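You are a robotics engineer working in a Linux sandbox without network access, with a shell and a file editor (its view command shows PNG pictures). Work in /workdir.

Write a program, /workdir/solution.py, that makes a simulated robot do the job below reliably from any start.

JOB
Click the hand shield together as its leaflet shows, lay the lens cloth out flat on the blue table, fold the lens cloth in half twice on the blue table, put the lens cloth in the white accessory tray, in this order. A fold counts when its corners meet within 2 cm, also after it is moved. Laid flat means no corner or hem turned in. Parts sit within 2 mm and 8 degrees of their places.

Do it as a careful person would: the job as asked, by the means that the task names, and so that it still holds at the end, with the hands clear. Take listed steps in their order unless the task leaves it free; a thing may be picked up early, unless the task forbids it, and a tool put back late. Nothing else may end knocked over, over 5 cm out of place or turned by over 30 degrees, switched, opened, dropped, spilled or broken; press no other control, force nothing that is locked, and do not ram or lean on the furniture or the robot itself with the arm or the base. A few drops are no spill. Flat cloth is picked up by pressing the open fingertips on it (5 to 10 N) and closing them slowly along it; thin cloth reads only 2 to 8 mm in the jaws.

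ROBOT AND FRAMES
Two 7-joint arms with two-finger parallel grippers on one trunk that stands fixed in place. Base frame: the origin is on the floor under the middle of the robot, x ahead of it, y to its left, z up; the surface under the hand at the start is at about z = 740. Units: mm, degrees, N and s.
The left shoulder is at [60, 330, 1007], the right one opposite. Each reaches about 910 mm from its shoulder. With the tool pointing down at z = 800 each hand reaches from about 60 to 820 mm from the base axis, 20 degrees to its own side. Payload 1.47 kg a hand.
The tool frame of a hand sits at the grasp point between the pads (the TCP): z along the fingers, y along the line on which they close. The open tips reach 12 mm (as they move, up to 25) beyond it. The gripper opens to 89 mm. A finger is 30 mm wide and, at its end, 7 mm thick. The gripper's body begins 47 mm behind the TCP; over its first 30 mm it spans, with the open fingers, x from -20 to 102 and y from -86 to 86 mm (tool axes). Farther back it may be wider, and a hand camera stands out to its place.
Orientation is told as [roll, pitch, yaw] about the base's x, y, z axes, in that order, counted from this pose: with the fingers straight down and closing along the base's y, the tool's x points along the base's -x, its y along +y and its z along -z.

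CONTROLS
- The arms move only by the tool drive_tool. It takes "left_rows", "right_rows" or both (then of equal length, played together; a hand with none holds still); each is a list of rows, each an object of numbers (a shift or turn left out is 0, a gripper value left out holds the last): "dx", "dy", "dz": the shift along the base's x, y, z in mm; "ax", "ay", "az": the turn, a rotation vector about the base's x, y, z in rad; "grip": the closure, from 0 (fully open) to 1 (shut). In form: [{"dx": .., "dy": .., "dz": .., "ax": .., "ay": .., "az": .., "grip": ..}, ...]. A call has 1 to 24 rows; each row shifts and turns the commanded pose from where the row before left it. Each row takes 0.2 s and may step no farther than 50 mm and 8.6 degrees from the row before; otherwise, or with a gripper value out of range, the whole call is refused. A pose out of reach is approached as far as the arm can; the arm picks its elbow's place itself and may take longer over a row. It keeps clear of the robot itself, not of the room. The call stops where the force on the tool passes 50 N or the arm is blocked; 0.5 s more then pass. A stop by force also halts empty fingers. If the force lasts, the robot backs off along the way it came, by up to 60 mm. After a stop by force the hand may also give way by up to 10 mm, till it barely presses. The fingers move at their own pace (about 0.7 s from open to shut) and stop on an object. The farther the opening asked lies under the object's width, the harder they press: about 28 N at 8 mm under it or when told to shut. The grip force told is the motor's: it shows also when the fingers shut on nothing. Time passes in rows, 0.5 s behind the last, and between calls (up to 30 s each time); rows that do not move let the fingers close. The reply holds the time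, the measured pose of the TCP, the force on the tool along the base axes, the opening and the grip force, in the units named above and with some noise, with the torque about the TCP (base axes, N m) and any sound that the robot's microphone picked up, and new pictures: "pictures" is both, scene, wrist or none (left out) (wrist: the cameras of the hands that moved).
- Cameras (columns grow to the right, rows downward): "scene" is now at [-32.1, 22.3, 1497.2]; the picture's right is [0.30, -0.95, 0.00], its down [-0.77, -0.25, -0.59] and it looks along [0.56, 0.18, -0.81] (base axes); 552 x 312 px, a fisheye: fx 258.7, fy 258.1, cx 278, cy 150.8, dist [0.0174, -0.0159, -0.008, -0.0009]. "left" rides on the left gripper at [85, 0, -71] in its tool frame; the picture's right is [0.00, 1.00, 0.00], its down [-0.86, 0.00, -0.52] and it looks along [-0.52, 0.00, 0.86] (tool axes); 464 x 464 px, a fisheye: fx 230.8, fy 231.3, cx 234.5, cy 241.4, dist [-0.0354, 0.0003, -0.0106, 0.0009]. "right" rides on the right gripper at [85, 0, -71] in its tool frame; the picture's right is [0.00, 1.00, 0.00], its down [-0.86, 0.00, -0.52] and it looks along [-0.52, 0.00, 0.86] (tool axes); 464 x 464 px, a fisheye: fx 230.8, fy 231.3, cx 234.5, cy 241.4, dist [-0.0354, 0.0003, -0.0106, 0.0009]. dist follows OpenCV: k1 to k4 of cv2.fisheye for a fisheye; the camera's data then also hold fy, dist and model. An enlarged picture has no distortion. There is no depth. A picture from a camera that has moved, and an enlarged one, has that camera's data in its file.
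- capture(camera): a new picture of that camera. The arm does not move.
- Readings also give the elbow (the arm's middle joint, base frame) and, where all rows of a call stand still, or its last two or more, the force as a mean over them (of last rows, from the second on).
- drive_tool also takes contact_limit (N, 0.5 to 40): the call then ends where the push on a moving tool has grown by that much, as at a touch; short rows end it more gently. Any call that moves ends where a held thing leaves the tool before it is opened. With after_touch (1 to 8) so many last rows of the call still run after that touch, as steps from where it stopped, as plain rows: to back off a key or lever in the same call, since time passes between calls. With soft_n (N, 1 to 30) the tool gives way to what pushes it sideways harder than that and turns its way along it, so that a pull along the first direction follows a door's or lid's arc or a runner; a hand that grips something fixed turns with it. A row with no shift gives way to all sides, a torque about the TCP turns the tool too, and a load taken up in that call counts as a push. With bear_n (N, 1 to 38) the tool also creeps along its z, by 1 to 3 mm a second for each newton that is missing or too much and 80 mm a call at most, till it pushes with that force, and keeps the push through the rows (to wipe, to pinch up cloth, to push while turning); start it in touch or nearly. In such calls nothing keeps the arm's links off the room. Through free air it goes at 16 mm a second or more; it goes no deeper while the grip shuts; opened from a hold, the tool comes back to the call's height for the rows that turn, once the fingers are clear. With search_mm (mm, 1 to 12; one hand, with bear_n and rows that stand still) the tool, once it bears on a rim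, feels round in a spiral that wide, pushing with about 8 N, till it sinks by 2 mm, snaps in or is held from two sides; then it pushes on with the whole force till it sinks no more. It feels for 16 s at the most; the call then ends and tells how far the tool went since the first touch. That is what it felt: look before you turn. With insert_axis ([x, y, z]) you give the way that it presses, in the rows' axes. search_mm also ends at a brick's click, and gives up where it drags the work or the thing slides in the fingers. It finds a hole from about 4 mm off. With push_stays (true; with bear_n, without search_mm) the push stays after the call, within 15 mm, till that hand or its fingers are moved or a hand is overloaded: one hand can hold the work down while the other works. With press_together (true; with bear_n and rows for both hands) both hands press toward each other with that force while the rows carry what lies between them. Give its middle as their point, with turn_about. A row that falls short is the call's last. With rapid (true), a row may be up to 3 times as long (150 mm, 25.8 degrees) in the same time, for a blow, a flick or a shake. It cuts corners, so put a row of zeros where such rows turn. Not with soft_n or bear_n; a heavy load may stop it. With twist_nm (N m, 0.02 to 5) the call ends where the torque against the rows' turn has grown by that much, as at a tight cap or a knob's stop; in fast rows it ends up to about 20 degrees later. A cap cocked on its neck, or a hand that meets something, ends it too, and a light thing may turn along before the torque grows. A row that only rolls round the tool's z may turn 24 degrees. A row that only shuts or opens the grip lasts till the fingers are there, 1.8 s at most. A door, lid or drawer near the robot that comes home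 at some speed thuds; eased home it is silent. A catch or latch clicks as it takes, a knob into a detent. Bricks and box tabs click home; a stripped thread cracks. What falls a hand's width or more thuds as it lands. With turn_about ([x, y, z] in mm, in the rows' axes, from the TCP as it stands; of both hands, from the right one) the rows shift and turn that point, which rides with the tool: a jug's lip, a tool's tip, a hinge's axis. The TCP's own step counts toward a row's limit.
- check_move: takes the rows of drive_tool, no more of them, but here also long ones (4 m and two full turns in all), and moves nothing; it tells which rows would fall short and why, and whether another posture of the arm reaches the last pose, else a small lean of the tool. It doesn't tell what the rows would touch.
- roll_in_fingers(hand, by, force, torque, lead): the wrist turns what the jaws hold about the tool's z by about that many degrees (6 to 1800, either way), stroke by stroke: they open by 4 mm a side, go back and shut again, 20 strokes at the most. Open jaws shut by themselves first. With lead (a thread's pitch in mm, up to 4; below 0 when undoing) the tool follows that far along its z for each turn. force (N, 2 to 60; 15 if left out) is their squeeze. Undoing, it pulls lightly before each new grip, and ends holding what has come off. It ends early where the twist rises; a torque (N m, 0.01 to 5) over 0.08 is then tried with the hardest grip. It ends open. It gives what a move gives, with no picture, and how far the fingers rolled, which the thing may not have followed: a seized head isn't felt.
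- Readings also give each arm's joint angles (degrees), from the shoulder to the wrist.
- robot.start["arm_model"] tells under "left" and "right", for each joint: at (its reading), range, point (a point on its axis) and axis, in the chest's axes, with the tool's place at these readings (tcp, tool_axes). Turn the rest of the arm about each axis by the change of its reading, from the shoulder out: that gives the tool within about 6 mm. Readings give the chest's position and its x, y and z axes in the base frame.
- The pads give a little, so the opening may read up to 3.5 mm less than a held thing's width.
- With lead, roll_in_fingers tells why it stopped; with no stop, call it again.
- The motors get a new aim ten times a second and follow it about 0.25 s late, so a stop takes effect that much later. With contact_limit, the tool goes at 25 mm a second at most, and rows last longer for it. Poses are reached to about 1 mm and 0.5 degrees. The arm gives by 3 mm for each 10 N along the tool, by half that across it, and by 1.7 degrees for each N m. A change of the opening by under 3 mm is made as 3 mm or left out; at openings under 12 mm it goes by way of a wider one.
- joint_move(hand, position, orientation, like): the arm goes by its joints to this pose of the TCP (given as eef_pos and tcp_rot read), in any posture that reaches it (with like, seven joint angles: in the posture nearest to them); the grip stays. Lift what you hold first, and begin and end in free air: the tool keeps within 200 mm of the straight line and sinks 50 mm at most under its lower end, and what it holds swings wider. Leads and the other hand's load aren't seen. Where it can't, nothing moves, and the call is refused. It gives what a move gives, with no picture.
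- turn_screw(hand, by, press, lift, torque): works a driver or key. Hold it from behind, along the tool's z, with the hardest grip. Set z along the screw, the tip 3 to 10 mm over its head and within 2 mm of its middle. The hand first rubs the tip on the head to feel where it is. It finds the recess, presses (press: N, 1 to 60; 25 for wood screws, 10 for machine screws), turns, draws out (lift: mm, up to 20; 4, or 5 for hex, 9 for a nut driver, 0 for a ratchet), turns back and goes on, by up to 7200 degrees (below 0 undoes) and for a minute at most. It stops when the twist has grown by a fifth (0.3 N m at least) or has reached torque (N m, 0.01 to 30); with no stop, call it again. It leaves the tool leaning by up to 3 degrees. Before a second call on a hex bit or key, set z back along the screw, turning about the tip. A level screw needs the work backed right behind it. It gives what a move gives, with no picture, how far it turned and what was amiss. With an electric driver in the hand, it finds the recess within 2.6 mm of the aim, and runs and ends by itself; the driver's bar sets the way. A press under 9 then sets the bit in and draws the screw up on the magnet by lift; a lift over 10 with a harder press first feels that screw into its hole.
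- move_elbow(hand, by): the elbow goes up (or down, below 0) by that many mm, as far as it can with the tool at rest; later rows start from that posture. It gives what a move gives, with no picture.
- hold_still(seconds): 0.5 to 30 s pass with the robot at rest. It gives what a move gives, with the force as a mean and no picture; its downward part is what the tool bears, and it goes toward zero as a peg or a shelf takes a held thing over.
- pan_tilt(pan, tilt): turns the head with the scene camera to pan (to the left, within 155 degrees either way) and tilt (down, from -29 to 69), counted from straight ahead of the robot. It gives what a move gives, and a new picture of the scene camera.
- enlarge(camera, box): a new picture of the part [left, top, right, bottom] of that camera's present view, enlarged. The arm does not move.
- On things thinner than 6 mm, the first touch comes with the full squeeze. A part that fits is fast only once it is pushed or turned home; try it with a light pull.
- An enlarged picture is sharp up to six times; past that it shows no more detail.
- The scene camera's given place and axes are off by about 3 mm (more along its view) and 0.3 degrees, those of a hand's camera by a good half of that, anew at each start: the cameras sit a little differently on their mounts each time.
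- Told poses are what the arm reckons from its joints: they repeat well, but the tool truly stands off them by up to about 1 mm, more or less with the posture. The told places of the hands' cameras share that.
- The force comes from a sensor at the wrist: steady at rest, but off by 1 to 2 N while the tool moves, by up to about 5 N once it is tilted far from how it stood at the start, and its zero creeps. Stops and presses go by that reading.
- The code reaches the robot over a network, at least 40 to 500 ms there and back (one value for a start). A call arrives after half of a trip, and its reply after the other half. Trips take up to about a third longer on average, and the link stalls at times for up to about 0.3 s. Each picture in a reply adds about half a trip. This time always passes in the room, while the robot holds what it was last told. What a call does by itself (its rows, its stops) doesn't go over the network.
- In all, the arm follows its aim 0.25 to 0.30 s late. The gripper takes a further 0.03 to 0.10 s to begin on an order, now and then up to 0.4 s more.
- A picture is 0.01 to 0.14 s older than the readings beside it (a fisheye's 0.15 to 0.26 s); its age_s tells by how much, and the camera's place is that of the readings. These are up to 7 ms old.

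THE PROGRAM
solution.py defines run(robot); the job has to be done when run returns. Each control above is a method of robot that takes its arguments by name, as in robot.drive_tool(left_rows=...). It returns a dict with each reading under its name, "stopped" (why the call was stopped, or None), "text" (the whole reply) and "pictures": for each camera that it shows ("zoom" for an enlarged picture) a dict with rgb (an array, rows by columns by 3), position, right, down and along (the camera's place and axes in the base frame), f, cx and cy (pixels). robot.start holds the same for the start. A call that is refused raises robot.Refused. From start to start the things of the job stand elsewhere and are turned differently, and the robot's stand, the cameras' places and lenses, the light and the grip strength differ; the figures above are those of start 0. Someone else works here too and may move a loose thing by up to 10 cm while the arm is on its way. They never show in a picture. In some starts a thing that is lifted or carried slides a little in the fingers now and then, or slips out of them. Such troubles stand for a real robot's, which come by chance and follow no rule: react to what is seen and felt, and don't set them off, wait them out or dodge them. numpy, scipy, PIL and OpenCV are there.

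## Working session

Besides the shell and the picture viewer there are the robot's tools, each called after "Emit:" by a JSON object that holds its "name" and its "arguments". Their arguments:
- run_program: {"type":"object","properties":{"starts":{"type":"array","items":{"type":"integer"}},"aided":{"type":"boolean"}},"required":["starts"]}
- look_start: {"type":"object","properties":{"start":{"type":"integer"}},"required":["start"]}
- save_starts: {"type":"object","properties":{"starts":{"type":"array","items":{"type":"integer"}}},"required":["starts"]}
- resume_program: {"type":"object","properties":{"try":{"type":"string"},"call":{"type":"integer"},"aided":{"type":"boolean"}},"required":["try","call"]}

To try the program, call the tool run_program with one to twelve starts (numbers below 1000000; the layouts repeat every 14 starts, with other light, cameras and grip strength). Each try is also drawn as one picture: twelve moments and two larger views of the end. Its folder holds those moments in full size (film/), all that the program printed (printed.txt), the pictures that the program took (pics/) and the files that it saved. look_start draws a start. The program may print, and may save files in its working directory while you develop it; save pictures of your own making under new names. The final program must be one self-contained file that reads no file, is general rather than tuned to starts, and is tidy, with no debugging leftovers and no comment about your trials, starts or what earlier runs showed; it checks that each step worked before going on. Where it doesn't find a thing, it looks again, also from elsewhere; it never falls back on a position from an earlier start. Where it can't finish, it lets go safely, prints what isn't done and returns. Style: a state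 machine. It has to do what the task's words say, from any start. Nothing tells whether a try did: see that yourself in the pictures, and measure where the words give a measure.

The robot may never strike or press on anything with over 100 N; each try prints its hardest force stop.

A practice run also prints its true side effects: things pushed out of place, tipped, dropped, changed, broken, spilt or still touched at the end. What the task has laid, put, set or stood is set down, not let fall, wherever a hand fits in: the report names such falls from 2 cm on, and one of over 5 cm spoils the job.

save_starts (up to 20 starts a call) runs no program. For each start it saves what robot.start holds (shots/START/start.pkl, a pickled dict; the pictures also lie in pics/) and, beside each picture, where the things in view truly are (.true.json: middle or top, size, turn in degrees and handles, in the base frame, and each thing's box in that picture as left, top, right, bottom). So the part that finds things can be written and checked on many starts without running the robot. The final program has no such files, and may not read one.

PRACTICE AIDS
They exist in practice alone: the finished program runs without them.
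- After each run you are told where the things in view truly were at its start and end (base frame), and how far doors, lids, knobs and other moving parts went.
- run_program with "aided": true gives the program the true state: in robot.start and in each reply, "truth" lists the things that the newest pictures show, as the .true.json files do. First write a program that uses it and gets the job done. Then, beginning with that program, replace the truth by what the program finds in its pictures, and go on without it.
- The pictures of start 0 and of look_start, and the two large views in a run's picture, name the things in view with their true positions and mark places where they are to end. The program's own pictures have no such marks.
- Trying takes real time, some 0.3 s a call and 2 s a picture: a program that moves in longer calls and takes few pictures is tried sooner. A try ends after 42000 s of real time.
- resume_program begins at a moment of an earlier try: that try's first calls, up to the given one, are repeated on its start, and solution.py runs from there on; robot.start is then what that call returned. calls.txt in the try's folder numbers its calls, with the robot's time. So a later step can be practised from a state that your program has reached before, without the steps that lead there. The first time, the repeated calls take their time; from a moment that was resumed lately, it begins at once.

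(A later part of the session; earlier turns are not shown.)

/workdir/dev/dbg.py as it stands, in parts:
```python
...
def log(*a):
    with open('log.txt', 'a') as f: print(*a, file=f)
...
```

```bash
cd /workdir; cat > dev/v74.py <<'EOF'
# nearly flat cloths: where the true corners lie against the seen rectangle
import glob, sys, re, json, numpy as np
L = np.linalg.norm
for run in sys.argv[1:]:
  for f in sorted(glob.glob(f'/workdir/runs/{run}_start*/log.txt')):
    lines = open(f).read().split('\n'); st = None; pic = None; out = None
    for l in lines:
        if l.startswith('=='):
            n = l.split()[1]
            if n in ('SPREAD_CLOTH', 'LAY_BACK', 'TURN_CLOTH', 'FOLD_ONCE') and out: print(out, n[0]); out = None
            if n in ('SPREAD_CLOTH', 'LAY_BACK', 'TURN_CLOTH'): prev = n[0]
            st = n
        elif l.startswith('  pic') and 'survey' in l: pic = l
        elif l.startswith('  shape') and st == 'JUDGE_CLOTH':
            out = None
            m = re.search(r'rect (\[\[.*\]\]) size \[\s*([\d.]+)\s+([\d.]+).*misfit \[(.*)\]', l)
            if not m or float(m[2]) < 286 or float(m[3]) < 285 or 'cloth' not in pic: continue
            mis = [int(float(x)) for x in m[4].split()]
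            if mis[0] > 26 or mis[1] > 12: continue
            r = np.array(json.loads(m[1]), float); k = np.array(json.loads(re.search(r'cloth (\[\[.*\]\])', pic)[1]), float)
            c = r.mean(0); s = ''
            for q in r:
                j = np.argmin(L(k[:, :2] - q, axis=1)); inward = (c - q) / L(c - q); s += ' %3.0f/%2.0f' % ((k[j, :2] - q) @ inward, k[j, 2])
            sides = sorted(L(k[i] - k[(i + 1) % 4]) for i in range(4))
            out = '%s:%s:%s %s %3.0fx%3.0f %-12s in/z%s minside %.0f %s' % (run[1:], f.split('start')[1][:3], pic.split()[1][:3], prev, float(m[2]), float(m[3]), mis, s, sides[0], re.search(r'top \d+ open [\d.]+', pic)[0])
EOF
python3 dev/v74.py 059 066 | sort -k5,5 | sort -t'[' -k2,2n
```

```text
59:160:089 L 295x292 [4, 2, 4]    in/z  -1/ 3  -1/ 1   4/12   4/ 1 minside 289 top 12 open 0.96 F
59:163:059 L 295x289 [5, 3, 5]    in/z   1/ 6  -2/ 1   3/ 9  -1/ 6 minside 287 top 10 open 0.98 F
59:164:047 L 297x292 [5, 3, 4]    in/z   0/ 1  -2/ 1   4/ 6   3/ 1 minside 289 top 7 open 0.99 F
66:173:158 L 296x293 [5, 1, 3]    in/z   2/ 1  -1/ 1   6/10   5/ 7 minside 288 top 10 open 0.96 F
66:177:124 L 297x293 [5, 5, 2]    in/z   2/ 2  -0/ 2   4/ 3   4/ 9 minside 288 top 9 open 0.99 F
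66:181:090 L 298x293 [5, 2, 3]    in/z   1/ 1   0/ 1  20/26   2/ 1 minside 284 top 26 open 0.96 F
66:183:088 L 297x291 [5, 2, 5]    in/z   1/ 6  -0/ 3   2/ 1   6/13 minside 285 top 13 open 0.98 F
59:160:069 T 292x294 [6, 7, 5]    in/z  -0/ 6   3/11   6/10   7/ 3 minside 282 top 12 open 0.96 F
59:162:042 L 297x292 [6, 3, 5]    in/z  -0/ 1   2/15   6/ 5   3/ 1 minside 286 top 15 open 0.99 F
59:164:070 L 296x289 [6, 3, 4]    in/z   1/ 4   3/10   5/ 5   3/ 1 minside 284 top 10 open 0.98 F
59:166:056 L 299x292 [6, 4, 6]    in/z   1/ 2  -1/ 1   6/ 3  -1/ 5 minside 292 top 7 open 0.99 F
59:166:142 L 298x292 [6, 3, 3]    in/z   1/ 1   1/ 1   6/ 1   1/ 1 minside 289 top 8 open 0.96 F
59:167:144 L 293x288 [6, 3, 4]    in/z   4/13  -1/ 6   1/ 1   3/ 9 minside 279 top 13 open 0.96 F
59:168:098 L 295x287 [6, 4, 5]    in/z  -1/ 1   2/ 1   9/17   6/ 8 minside 283 top 17 open 0.96 F
59:169:147 T 290x294 [6, 5, 4]    in/z   1/ 6   4/ 1   0/ 4   6/14 minside 285 top 14 open 0.96 L
59:170:057 L 295x291 [6, 4, 4]    in/z   2/ 1  -4/10   4/ 3   4/ 1 minside 287 top 10 open 0.98 F
59:171:050 L 297x292 [6, 4, 5]    in/z   1/ 1  -4/ 8   4/ 1   8/13 minside 289 top 13 open 0.97 F
66:173:082 T 289x297 [6, 3, 5]    in/z  -1/ 1   3/ 1   8/ 1   2/ 1 minside 281 top 13 open 0.97 S
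66:181:153 L 297x290 [6, 2, 5]    in/z  -1/ 1  -1/ 6   9/ 1   4/ 8 minside 287 top 10 open 0.95 F
59:166:095 L 296x293 [7, 4, 4]    in/z  -1/ 2   1/ 8   6/ 1   4/ 6 minside 290 top 8 open 0.95 F
59:167:047 T 291x292 [7, 5, 7]    in/z   1/ 1   4/ 1  -3/ 1   1/ 1 minside 286 top 14 open 0.96 L
59:168:044 L 298x293 [7, 5, 3]    in/z   4/ 1   2/ 8   3/ 1   4/ 1 minside 286 top 8 open 0.98 F
59:170:108 L 297x288 [7, 7, 5]    in/z   4/ 1  -4/ 8   5/ 2   6/ 1 minside 286 top 8 open 0.95 F
66:174:120 L 295x287 [7, 3, 5]    in/z  -0/ 3  -2/ 1  17/25   2/ 8 minside 278 top 25 open 0.96 F
66:176:091 L 297x291 [7, 3, 3]    in/z  -0/ 1  -2/ 1   6/ 1   5/ 1 minside 288 top 8 open 0.98 F
66:176:129 L 297x288 [7, 6, 6]    in/z  -1/ 1   1/ 1   9/13   6/10 minside 283 top 13 open 0.97 F
66:177:151 L 298x291 [7, 2, 3]    in/z   0/ 1  -1/ 1   6/ 2   4/ 8 minside 289 top 9 open 0.98 F
66:182:060 L 296x288 [7, 3, 4]    in/z  -1/ 1  -3/ 1   9/17   7/ 3 minside 285 top 17 open 0.97 F
66:182:088 L 296x292 [7, 3, 4]    in/z   4/ 5  -1/ 1   3/ 2   4/ 6 minside 282 top 9 open 0.98 F
66:182:131 L 296x290 [7, 3, 4]    in/z  -1/ 4  -1/ 1   7/ 5   8/ 4 minside 286 top 10 open 0.96 F
66:183:049 T 286x294 [7, 5, 10]   in/z   0/ 1   3/ 1  -1/ 7   1/ 7 minside 280 top 9 open 0.96 L
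59:168:145 T 290x294 [8, 7, 5]    in/z   9/ 7   9/ 1   5/15   4/ 1 minside 277 top 15 open 0.95 L
66:173:104 L 296x290 [8, 7, 4]    in/z  -2/ 4  -4/ 1   4/ 1   8/ 1 minside 287 top 8 open 0.97 F
66:176:041 L 296x289 [8, 7, 7]    in/z   3/ 1   2/13   6/ 6  -2/ 2 minside 280 top 16 open 0.96 F
66:177:041 L 296x291 [8, 4, 4]    in/z  -3/ 1   2/13   2/ 4   9/ 7 minside 286 top 13 open 0.98 F
66:179:069 L 298x292 [8, 5, 5]    in/z   1/ 7   3/ 1  -0/ 1   6/ 1 minside 290 top 8 open 0.99 F
59:162:136 T 289x293 [9, 7, 7]    in/z   3/ 3   1/ 6   8/ 6  -0/ 3 minside 279 top 12 open 0.95 F
59:164:105 L 296x290 [9, 4, 4]    in/z   2/ 1  -4/ 1   8/ 9   7/ 1 minside 286 top 15 open 0.97 F
59:167:051 L 297x291 [9, 3, 2]    in/z   1/ 1   4/ 1   1/ 1   2/ 1 minside 286 top 11 open 0.98 F
66:174:051 L 297x291 [9, 4, 4]    in/z   2/ 6   7/16   2/ 6   7/ 1 minside 283 top 16 open 0.98 F
66:177:081 L 297x289 [9, 4, 6]    in/z  -1/ 2   1/ 1   2/ 9   7/ 1 minside 286 top 9 open 0.98 F
66:178:112 L 297x290 [9, 5, 4]    in/z   4/ 1  -4/ 6  16/16   4/ 8 minside 285 top 16 open 0.97 F
66:179:155 L 297x288 [9, 6, 5]    in/z  -1/ 5   4/10   7/ 1   2/ 4 minside 283 top 11 open 0.97 F
66:180:153 L 298x292 [9, 4, 5]    in/z   3/ 6   4/ 1   1/ 5   8/ 1 minside 286 top 9 open 0.99 F
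66:181:041 L 291x297 [9, 3, 5]    in/z  -2/ 1  -1/ 1   7/ 1   6/ 1 minside 287 top 8 open 0.97 L
66:173:065 T 287x293 [10, 2, 10]  in/z   3/ 1   4/ 5  -1/ 1   1/ 6 minside 281 top 11 open 0.96 L
66:179:106 T 290x288 [10, 5, 7]   in/z   5/ 8   7/10  11/ 1  -5/ 4 minside 275 top 16 open 0.95 F
66:181:058 T 289x294 [10, 4, 10]  in/z   0/ 1  16/14   3/ 8  -1/ 1 minside 284 top 14 open 0.96 L
59:161:151 T 287x285 [11, 9, 8]   in/z   2/ 1   8/ 1  30/ 5  11/ 3 minside 232 top 15 open 0.90 L
59:164:101 L 297x292 [11, 3, 5]   in/z   0/ 1  -1/ 1   6/ 8  10/ 1 minside 284 top 13 open 0.98 L
59:170:041 L 294x290 [11, 6, 3]   in/z   2/ 2  -4/ 2   1/ 1  11/ 1 minside 283 top 10 open 0.98 L
59:171:091 L 298x291 [11, 5, 4]   in/z   1/ 8  -1/ 5  11/ 1  20/23 minside 278 top 23 open 0.96 F
66:175:062 L 297x291 [11, 8, 3]   in/z  -1/ 1  -0/ 1   7/ 1   7/ 1 minside 287 top 9 open 0.98 F
66:183:053 L 297x292 [11, 12, 3]  in/z  -1/ 2   1/ 3   3/ 7  10/ 1 minside 283 top 14 open 0.97 L
59:161:124 L 297x291 [12, 4, 3]   in/z   9/15  25/21   3/10  16/13 minside 271 top 21 open 0.96 T
59:161:160 T 288x296 [12, 4, 8]   in/z  16/ 1   4/ 1  11/ 1  -1/ 1 minside 275 top 14 open 0.97 L
66:178:048 L 297x292 [12, 3, 4]   in/z   1/ 1  -2/ 1   5/ 1  17/ 9 minside 284 top 10 open 0.98 L
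59:162:119 L 299x290 [13, 5, 4]   in/z  -2/ 3  -2/ 4  14/ 3  10/ 8 minside 286 top 10 open 0.97 T
59:169:142 L 290x288 [13, 4, 6]   in/z   5/14  -2/ 6  18/ 1   1/ 1 minside 270 top 14 open 0.94 T
59:162:115 L 297x292 [14, 4, 3]   in/z  30/27   1/ 1   5/ 2  11/ 9 minside 266 top 27 open 0.97 L
59:169:138 L 286x294 [14, 7, 7]   in/z   1/ 8  -1/ 6  25/ 1   5/ 4 minside 274 top 10 open 0.94 L
66:178:052 L 297x291 [14, 4, 5]   in/z  -0/ 1  -1/ 1   6/ 1  21/10 minside 281 top 10 open 0.95 T
59:164:152 L 297x289 [15, 5, 4]   in/z   1/ 1  -0/ 1  22/ 1   5/ 1 minside 275 top 12 open 0.97 L
66:179:099 L 296x291 [15, 4, 2]   in/z   1/ 2   5/ 9   6/13  15/ 1 minside 279 top 13 open 0.97 L
59:163:138 L 294x288 [16, 3, 8]   in/z   1/ 4  -4/ 1  14/ 1   2/12 minside 276 top 12 open 0.96 L
59:164:157 L 296x289 [16, 4, 4]   in/z  -1/ 1  -2/ 1  23/ 1   5/ 1 minside 275 top 12 open 0.99 T
66:178:083 L 287x292 [16, 7, 5]   in/z  -1/ 1  -6/ 6  22/ 1   4/ 5 minside 271 top 12 open 0.95 L
59:161:120 L 296x292 [17, 3, 5]   in/z  11/12  31/21   3/13  17/14 minside 267 top 21 open 0.96 L
66:178:087 L 297x287 [17, 7, 7]   in/z  -2/ 2  -4/ 7  24/ 1   3/ 6 minside 273 top 12 open 0.96 T
66:179:103 L 297x291 [18, 6, 2]   in/z   1/ 1   4/ 9   5/11  17/ 1 minside 279 top 11 open 0.95 T
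59:163:122 L 287x288 [19, 5, 8]   in/z   1/ 1   7/ 1   2/15  -1/ 8 minside 275 top 17 open 0.97 S
66:172:119 L 297x287 [19, 10, 5]  in/z  -2/ 9  -2/ 6   5/ 6  16/ 1 minside 280 top 13 open 0.96 L
59:163:142 L 295x287 [20, 7, 9]   in/z  -1/ 3  -2/ 2  41/ 1   4/12 minside 265 top 12 open 0.96 T
59:161:128 T 288x290 [21, 7, 7]   in/z  33/21  -1/ 5  14/17  16/19 minside 252 top 21 open 0.92 L
66:174:079 L 297x291 [23, 5, 6]   in/z   1/ 1  -0/ 5   3/ 2  35/26 minside 271 top 26 open 0.96 L
59:161:143 L 297x292 [25, 4, 4]   in/z  12/ 1  -1/ 1  45/ 1   2/ 3 minside 262 top 13 open 0.95 L
59:161:147 L 286x290 [25, 12, 6]  in/z  12/ 2  -1/ 1  32/ 1  53/ 7 minside 218 top 17 open 0.90 T
66:174:093 L 287x293 [25, 6, 6]   in/z  -1/ 2  -6/ 2  40/23   8/12 minside 257 top 23 open 0.94 L
59:163:109 L 294x286 [26, 6, 9]   in/z   3/10   1/ 1  41/ 0   7/16 minside 259 top 16 open 0.94 L
```

```bash
cd /workdir; for s in 175 174; do grep -E '^(==|  shape|  rub|!!)' runs/066_start$s/log.txt | grep -vE 'JUDGE' | grep -B1 -A2 'SLIDE' | cut -c1-150 | head -64; echo; done
```

```text
  shape t433 area 0.70 rect [[-10,11],[-22,298],[199,307],[211,20]] size [221. 287.   2.] misfit [19. 13.  4.]
== SLIDE_CLOTH t433
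  rub [176. 179.] [112.  17.] -2
  shape t445 area 0.95 rect [[18,30],[15,321],[313,323],[315,33]] size [297. 290.   1.] misfit [28. 10.  5.]
--
  shape t488 area 0.66 rect [[-17,21],[-12,299],[205,296],[200,18]] size [217. 278.  -1.] misfit [23. 18. 14.]
== SLIDE_CLOTH t488
  rub [175. 168.] [113.  18.] 1
  shape t500 area 0.94 rect [[33,2],[-7,287],[287,328],[327,43]] size [297. 288.   8.] misfit [36. 18.  8.]
== SLIDE_CLOTH t500
  rub [104. 252.] [22. 23.] -8
  shape t511 area 0.94 rect [[33,10],[7,304],[296,330],[322,36]] size [290. 295.   5.] misfit [34. 18.  6.]
== SLIDE_CLOTH t511
  rub [ 93. 261.] [11. 20.] -5
  shape t523 area 0.94 rect [[33,11],[7,304],[296,331],[322,37]] size [290. 295.   5.] misfit [34. 18.  6.]
== SLIDE_CLOTH t523
  rub [ 91. 261.] [11. 20.] -5
  shape t534 area 0.94 rect [[36,14],[11,308],[300,332],[325,38]] size [290. 295.   5.] misfit [34. 18.  7.]
--
  shape t574 area 0.92 rect [[17,9],[18,293],[312,292],[310,7]] size [293. 285.  -0.] misfit [17. 15.  9.]
== SLIDE_CLOTH t574
  rub [180. 242.] [ 4. 28.] 0
  shape t586 area 0.92 rect [[17,9],[19,293],[312,292],[310,7]] size [293. 285.  -0.] misfit [17. 15. 10.]
== SLIDE_CLOTH t586
  rub [179. 242.] [ 3. 28.] 0
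  shape t597 area 0.92 rect [[17,9],[19,293],[312,291],[310,7]] size [293. 284.  -0.] misfit [15. 15. 11.]
== SLIDE_CLOTH t597
  rub [180. 242.] [ 4. 28.] 0
  shape t608 area 0.92 rect [[19,8],[19,294],[310,294],[310,8]] size [291. 286.  -0.] misfit [17. 15.  9.]
== SLIDE_CLOTH t608
  rub [176. 243.] [ 3. 28.] 0
  shape t619 area 0.92 rect [[19,8],[19,296],[310,295],[310,8]] size [291. 287.  -0.] misfit [15. 15.  7.]
--
  shape t659 area 0.67 rect [[-14,27],[-14,317],[195,317],[195,27]] size [209. 290.  -0.] misfit [10.  3.  2.]
== SLIDE_CLOTH t659
  rub [166. 177.] [121.   9.] 0
  shape t671 area 0.68 rect [[-15,28],[-14,318],[199,317],[198,26]] size [213. 291.  -0.] misfit [12.  5.  3.]
== SLIDE_CLOTH t671
  rub [170. 178.] [117.   9.] 0
  shape t683 area 0.96 rect [[7,31],[1,323],[298,329],[304,38]] size [297. 291.   1.] misfit [11.  8.  3.]
--
  shape t1403 area 0.53 rect [[-15,35],[-14,265],[197,264],[195,34]] size [211. 230.  -0.] misfit [30. 15.  5.]
== SLIDE_CLOTH t1403
  rub [168. 150.] [120.   2.] 0
  shape t1414 area 0.75 rect [[19,18],[3,255],[295,275],[311,38]] size [293. 238.   4.] misfit [34. 21.  7.]
--
  shape t1472 area 0.73 rect [[83,1],[82,289],[308,290],[310,2]] size [227. 288.   0.] misfit [ 6.  8. 17.]
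== SLIDE_CLOTH t1472
  rub [110. 193.] [-60.  35.] 0
  shape t1484 area 0.82 rect [[22,30],[45,314],[302,294],[279,9]] size [258. 285.  -5.] misfit [ 9.  5. 20.]
== SLIDE_CLOTH t1484
  rub [162. 254.] [-19.  17.] 5
  shape t1494 area 0.82 rect [[23,31],[46,315],[302,294],[279,10]] size [258. 285.  -5.] misfit [10.  6. 20.]
== SLIDE_CLOTH t1494
  rub [161. 255.] [-19.  16.] 5
  shape t1505 area 0.83 rect [[23,29],[44,317],[300,299],[279,11]] size [256. 289.  -4.] misfit [11.  6. 21.]
== SLIDE_CLOTH t1505
  rub [153. 259.] [-18.  16.] 4
  shape t1517 area 0.83 rect [[23,29],[44,318],[300,299],[279,11]] size [257. 289.  -4.] misfit [12.  7. 21.]
--
  shape t1554 area 0.64 rect [[-9,25],[-22,314],[180,324],[193,34]] size [203. 290.   3.] misfit [13. 16.  8.]
== SLIDE_CLOTH t1554
  rub [158. 183.] [129.   3.] -3
  shape t1571 area 0.89 rect [[22,41],[28,328],[312,322],[306,35]] size [284. 287.  -1.] misfit [22. 15.  8.]

  shape t460 area 0.83 rect [[61,-5],[39,289],[291,308],[313,14]] size [253. 294.   4.] misfit [3. 3. 4.]
== SLIDE_CLOTH t460
  rub [ 71. 237.] [-21.  40.] -4
  shape t471 area 0.82 rect [[40,13],[34,304],[288,310],[294,18]] size [254. 292.   1.] misfit [5. 5. 4.]
--
  shape t516 area 0.68 rect [[-14,22],[-8,315],[199,311],[194,18]] size [208. 293.  -1.] misfit [6. 4. 3.]
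== SLIDE_CLOTH t516
  rub [168. 175.] [119.  18.] 1
  shape t529 area 0.96 rect [[18,37],[19,328],[316,326],[314,36]] size [297. 291.  -0.] misfit [9. 4. 4.]
--
  shape t841 area 0.80 rect [[57,61],[109,345],[354,301],[303,16]] size [250. 289. -10.] misfit [20.  9. 15.]
== SLIDE_CLOTH t841
  rub [115. 220.] [-66. -17.] 10
  shape t852 area 0.80 rect [[27,45],[54,332],[304,309],[277,22]] size [251. 288.  -5.] misfit [21. 10. 15.]
--
  shape t892 area 0.69 rect [[-18,32],[-11,323],[204,317],[196,26]] size [215. 292.  -2.] misfit [28.  4.  3.]
== SLIDE_CLOTH t892
  rub [172. 176.] [116.   9.] 2
  shape t904 area 0.95 rect [[17,36],[19,327],[316,325],[314,34]] size [297. 291.  -0.] misfit [23.  5.  6.]
--
  shape t960 area 0.55 rect [[-17,56],[-2,320],[192,309],[178,45]] size [195. 264.  -3.] misfit [30. 11. 12.]
== SLIDE_CLOTH t960
  rub [156. 170.] [132. -11.] 3
  shape t972 area 0.92 rect [[16,30],[23,317],[319,309],[312,23]] size [296. 287.  -1.] misfit [35. 21.  4.]
--
  shape t1022 area 0.90 rect [[21,19],[30,310],[307,301],[297,10]] size [277. 292.  -2.] misfit [19.  7. 18.]
== SLIDE_CLOTH t1022
  rub [169. 255.] [-6. 22.] 2
  shape t1034 area 0.90 rect [[21,18],[30,310],[306,302],[298,10]] size [277. 292.  -2.] misfit [20.  7. 17.]
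== SLIDE_CLOTH t1034
  rub [169. 255.] [-6. 22.] 2
  shape t1044 area 0.93 rect [[23,30],[28,327],[311,322],[306,25]] size [284. 297.  -1.] misfit [25.  5.  7.]
--
  shape t1086 area 0.64 rect [[-8,40],[-14,311],[198,315],[204,45]] size [212. 271.   1.] misfit [19. 12. 17.]
== SLIDE_CLOTH t1086
  rub [173. 176.] [115.  -8.] -1
  shape t1099 area 0.91 rect [[31,7],[15,291],[306,307],[322,24]] size [291. 284.   3.] misfit [23.  6.  5.]
== SLIDE_CLOTH t1099
  rub [129. 247.] [ 4. 23.] -3
  shape t1110 area 0.93 rect [[26,27],[24,319],[311,321],[312,28]] size [287. 293.   0.] misfit [25.  6.  6.]
--
  shape t1158 area 0.62 rect [[-6,19],[-16,306],[185,312],[194,26]] size [201. 287.   2.] misfit [28. 18.  9.]
== SLIDE_CLOTH t1158
  rub [160. 177.] [127.  12.] -2
  shape t1170 area 0.92 rect [[20,35],[19,322],[309,323],[310,36]] size [290. 287.   0.] misfit [32. 17.  7.]
--
  shape t1234 area 0.81 rect [[39,6],[23,280],[287,296],[304,22]] size [265. 274.   3.] misfit [26. 11. 36.]
== SLIDE_CLOTH t1234
  rub [ 95. 234.] [-4. 26.] -3
  shape t1245 area 0.84 rect [[32,9],[27,294],[289,299],[295,14]] size [262. 285.   1.] misfit [24. 14. 37.]
== SLIDE_CLOTH t1245
  rub [122. 246.] [-6. 25.] -1
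  shape t1256 area 0.85 rect [[26,15],[28,307],[291,305],[289,14]] size [263. 292.  -0.] misfit [23. 11. 35.]
--
  shape t1378 area 0.81 rect [[56,-4],[31,284],[282,306],[307,17]] size [252. 290.   5.] misfit [7. 4. 9.]
== SLIDE_CLOTH t1378
  rub [ 71. 237.] [-14.  39.] -5
  shape t1389 area 0.82 rect [[56,-5],[31,284],[282,306],[307,17]] size [252. 290.   5.] misfit [7. 4. 9.]
== SLIDE_CLOTH t1389
  rub [ 73. 237.] [-14.  39.] -5
  shape t1400 area 0.81 rect [[28,25],[25,316],[276,318],[279,28]] size [251. 291.   1.] misfit [6. 4. 7.]
--
  shape t1442 area 0.67 rect [[-12,25],[-10,317],[198,315],[196,24]] size [207. 292.  -0.] misfit [10.  4.  6.]
== SLIDE_CLOTH t1442
```

```bash
cd /workdir; python3 dev/pv.py 3 110 0.5 66:176:97@95,125 66:173:110@75,105 66:182:66@95,115
```

```text
(no output)
```

View /workdir/pics/m.png

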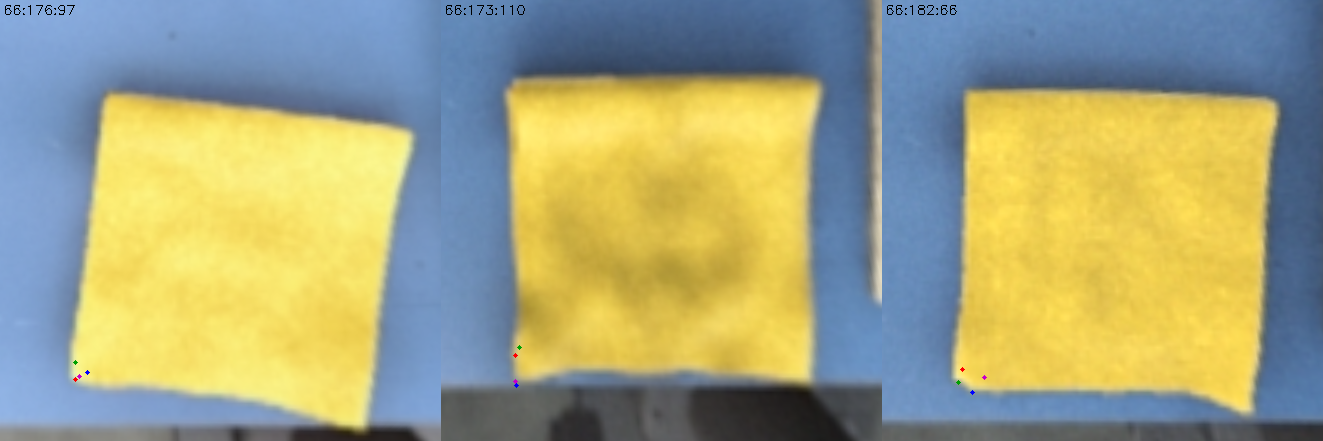

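```bash
cd /workdir; cat > dev/v75.py <<'EOF'
# transitions between classes of spread cloth
import glob, sys, re, numpy as np, collections
def cls(sh):
    if not sh or not sh[1] or sh[0] < .5: return 'x'
    d, w, c, s, o = sh[1]
    if d >= 285.5 and w >= 285.5:
        return 'FLAT' if c <= 11 and s <= 8 and o <= 10 else 'corner'
    return 'small' if sh[0] < .735 else 'depth' if w >= 280 else 'width' if d >= 280 else 'both'
T = collections.defaultdict(collections.Counter)
for run in sys.argv[1:]:
  for f in sorted(glob.glob(f'/workdir/runs/{run}_start*/log.txt')):
    ev = []
    for l in open(f):
        if l.startswith('=='): n, t = l.split()[1:3]; ev.append(dict(n=n, t=float(t[1:]), err=None, shape=None))
        elif l.startswith('!!') and ev: ev[-1]['err'] = l[3:30]
        elif l.startswith('  shape') and ev and ev[-1]['n'] == 'JUDGE_CLOTH':
            a = float(l.split()[3]); m = re.search(r'size \[\s*([\d.]+)\s+([\d.]+).*misfit \[(.*)\]', l)
            ev[-1]['shape'] = (a, (float(m[1]), float(m[2]), *[float(x) for x in m[3].split()]) if m else None)
    acts = []; shape = None
    for e in ev:
        if e['n'] == 'JUDGE_CLOTH': shape = e['shape']
        elif e['n'] in ('SPREAD_CLOTH', 'LAY_BACK', 'TURN_CLOTH', 'FOLD_ONCE', 'RETURN_TRAY'): acts.append((e['n'][0], e['err'], shape))
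    seq = ''
    for i, (n, err, shape) in enumerate(acts[:-1]):
        prev = acts[i - 1][0] if i else '-'
        if n in 'LT' and acts[i + 1][0] != 'R': T[prev + n, cls(shape)][cls(acts[i + 1][2])] += 1
for k in sorted(T): print(k, sum(T[k].values()), dict(T[k].most_common()))
EOF
python3 dev/v75.py 059 066
```

```text
('LL', 'FLAT') 3 {'FLAT': 1, 'x': 1, 'depth': 1}
('LL', 'corner') 17 {'corner': 13, 'depth': 3, 'width': 1}
('LL', 'depth') 10 {'depth': 9, 'FLAT': 1}
('LT', 'both') 1 {'both': 1}
('LT', 'corner') 16 {'corner': 4, 'depth': 4, 'FLAT': 4, 'width': 2, 'x': 1, 'both': 1}
('LT', 'depth') 14 {'depth': 4, 'width': 4, 'small': 2, 'corner': 1, 'FLAT': 1, 'both': 1, 'x': 1}
('LT', 'small') 1 {'small': 1}
('LT', 'width') 25 {'depth': 16, 'FLAT': 5, 'both': 3, 'small': 1}
('SL', 'both') 14 {'FLAT': 7, 'width': 4, 'corner': 2, 'x': 1}
('SL', 'depth') 29 {'FLAT': 22, 'corner': 6, 'depth': 1}
('SL', 'small') 21 {'width': 15, 'corner': 2, 'depth': 1, 'FLAT': 1, 'small': 1, 'x': 1}
('SL', 'width') 7 {'FLAT': 5, 'width': 2}
('TL', 'FLAT') 5 {'corner': 2, 'FLAT': 1, 'small': 1, 'depth': 1}
('TL', 'both') 3 {'depth': 1, 'width': 1, 'both': 1}
('TL', 'corner') 4 {'corner': 2, 'small': 1, 'FLAT': 1}
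('TL', 'depth') 23 {'depth': 10, 'corner': 8, 'FLAT': 3, 'both': 1, 'width': 1}
('TL', 'small') 3 {'both': 2, 'small': 1}
('TL', 'width') 5 {'width': 4, 'depth': 1}
```

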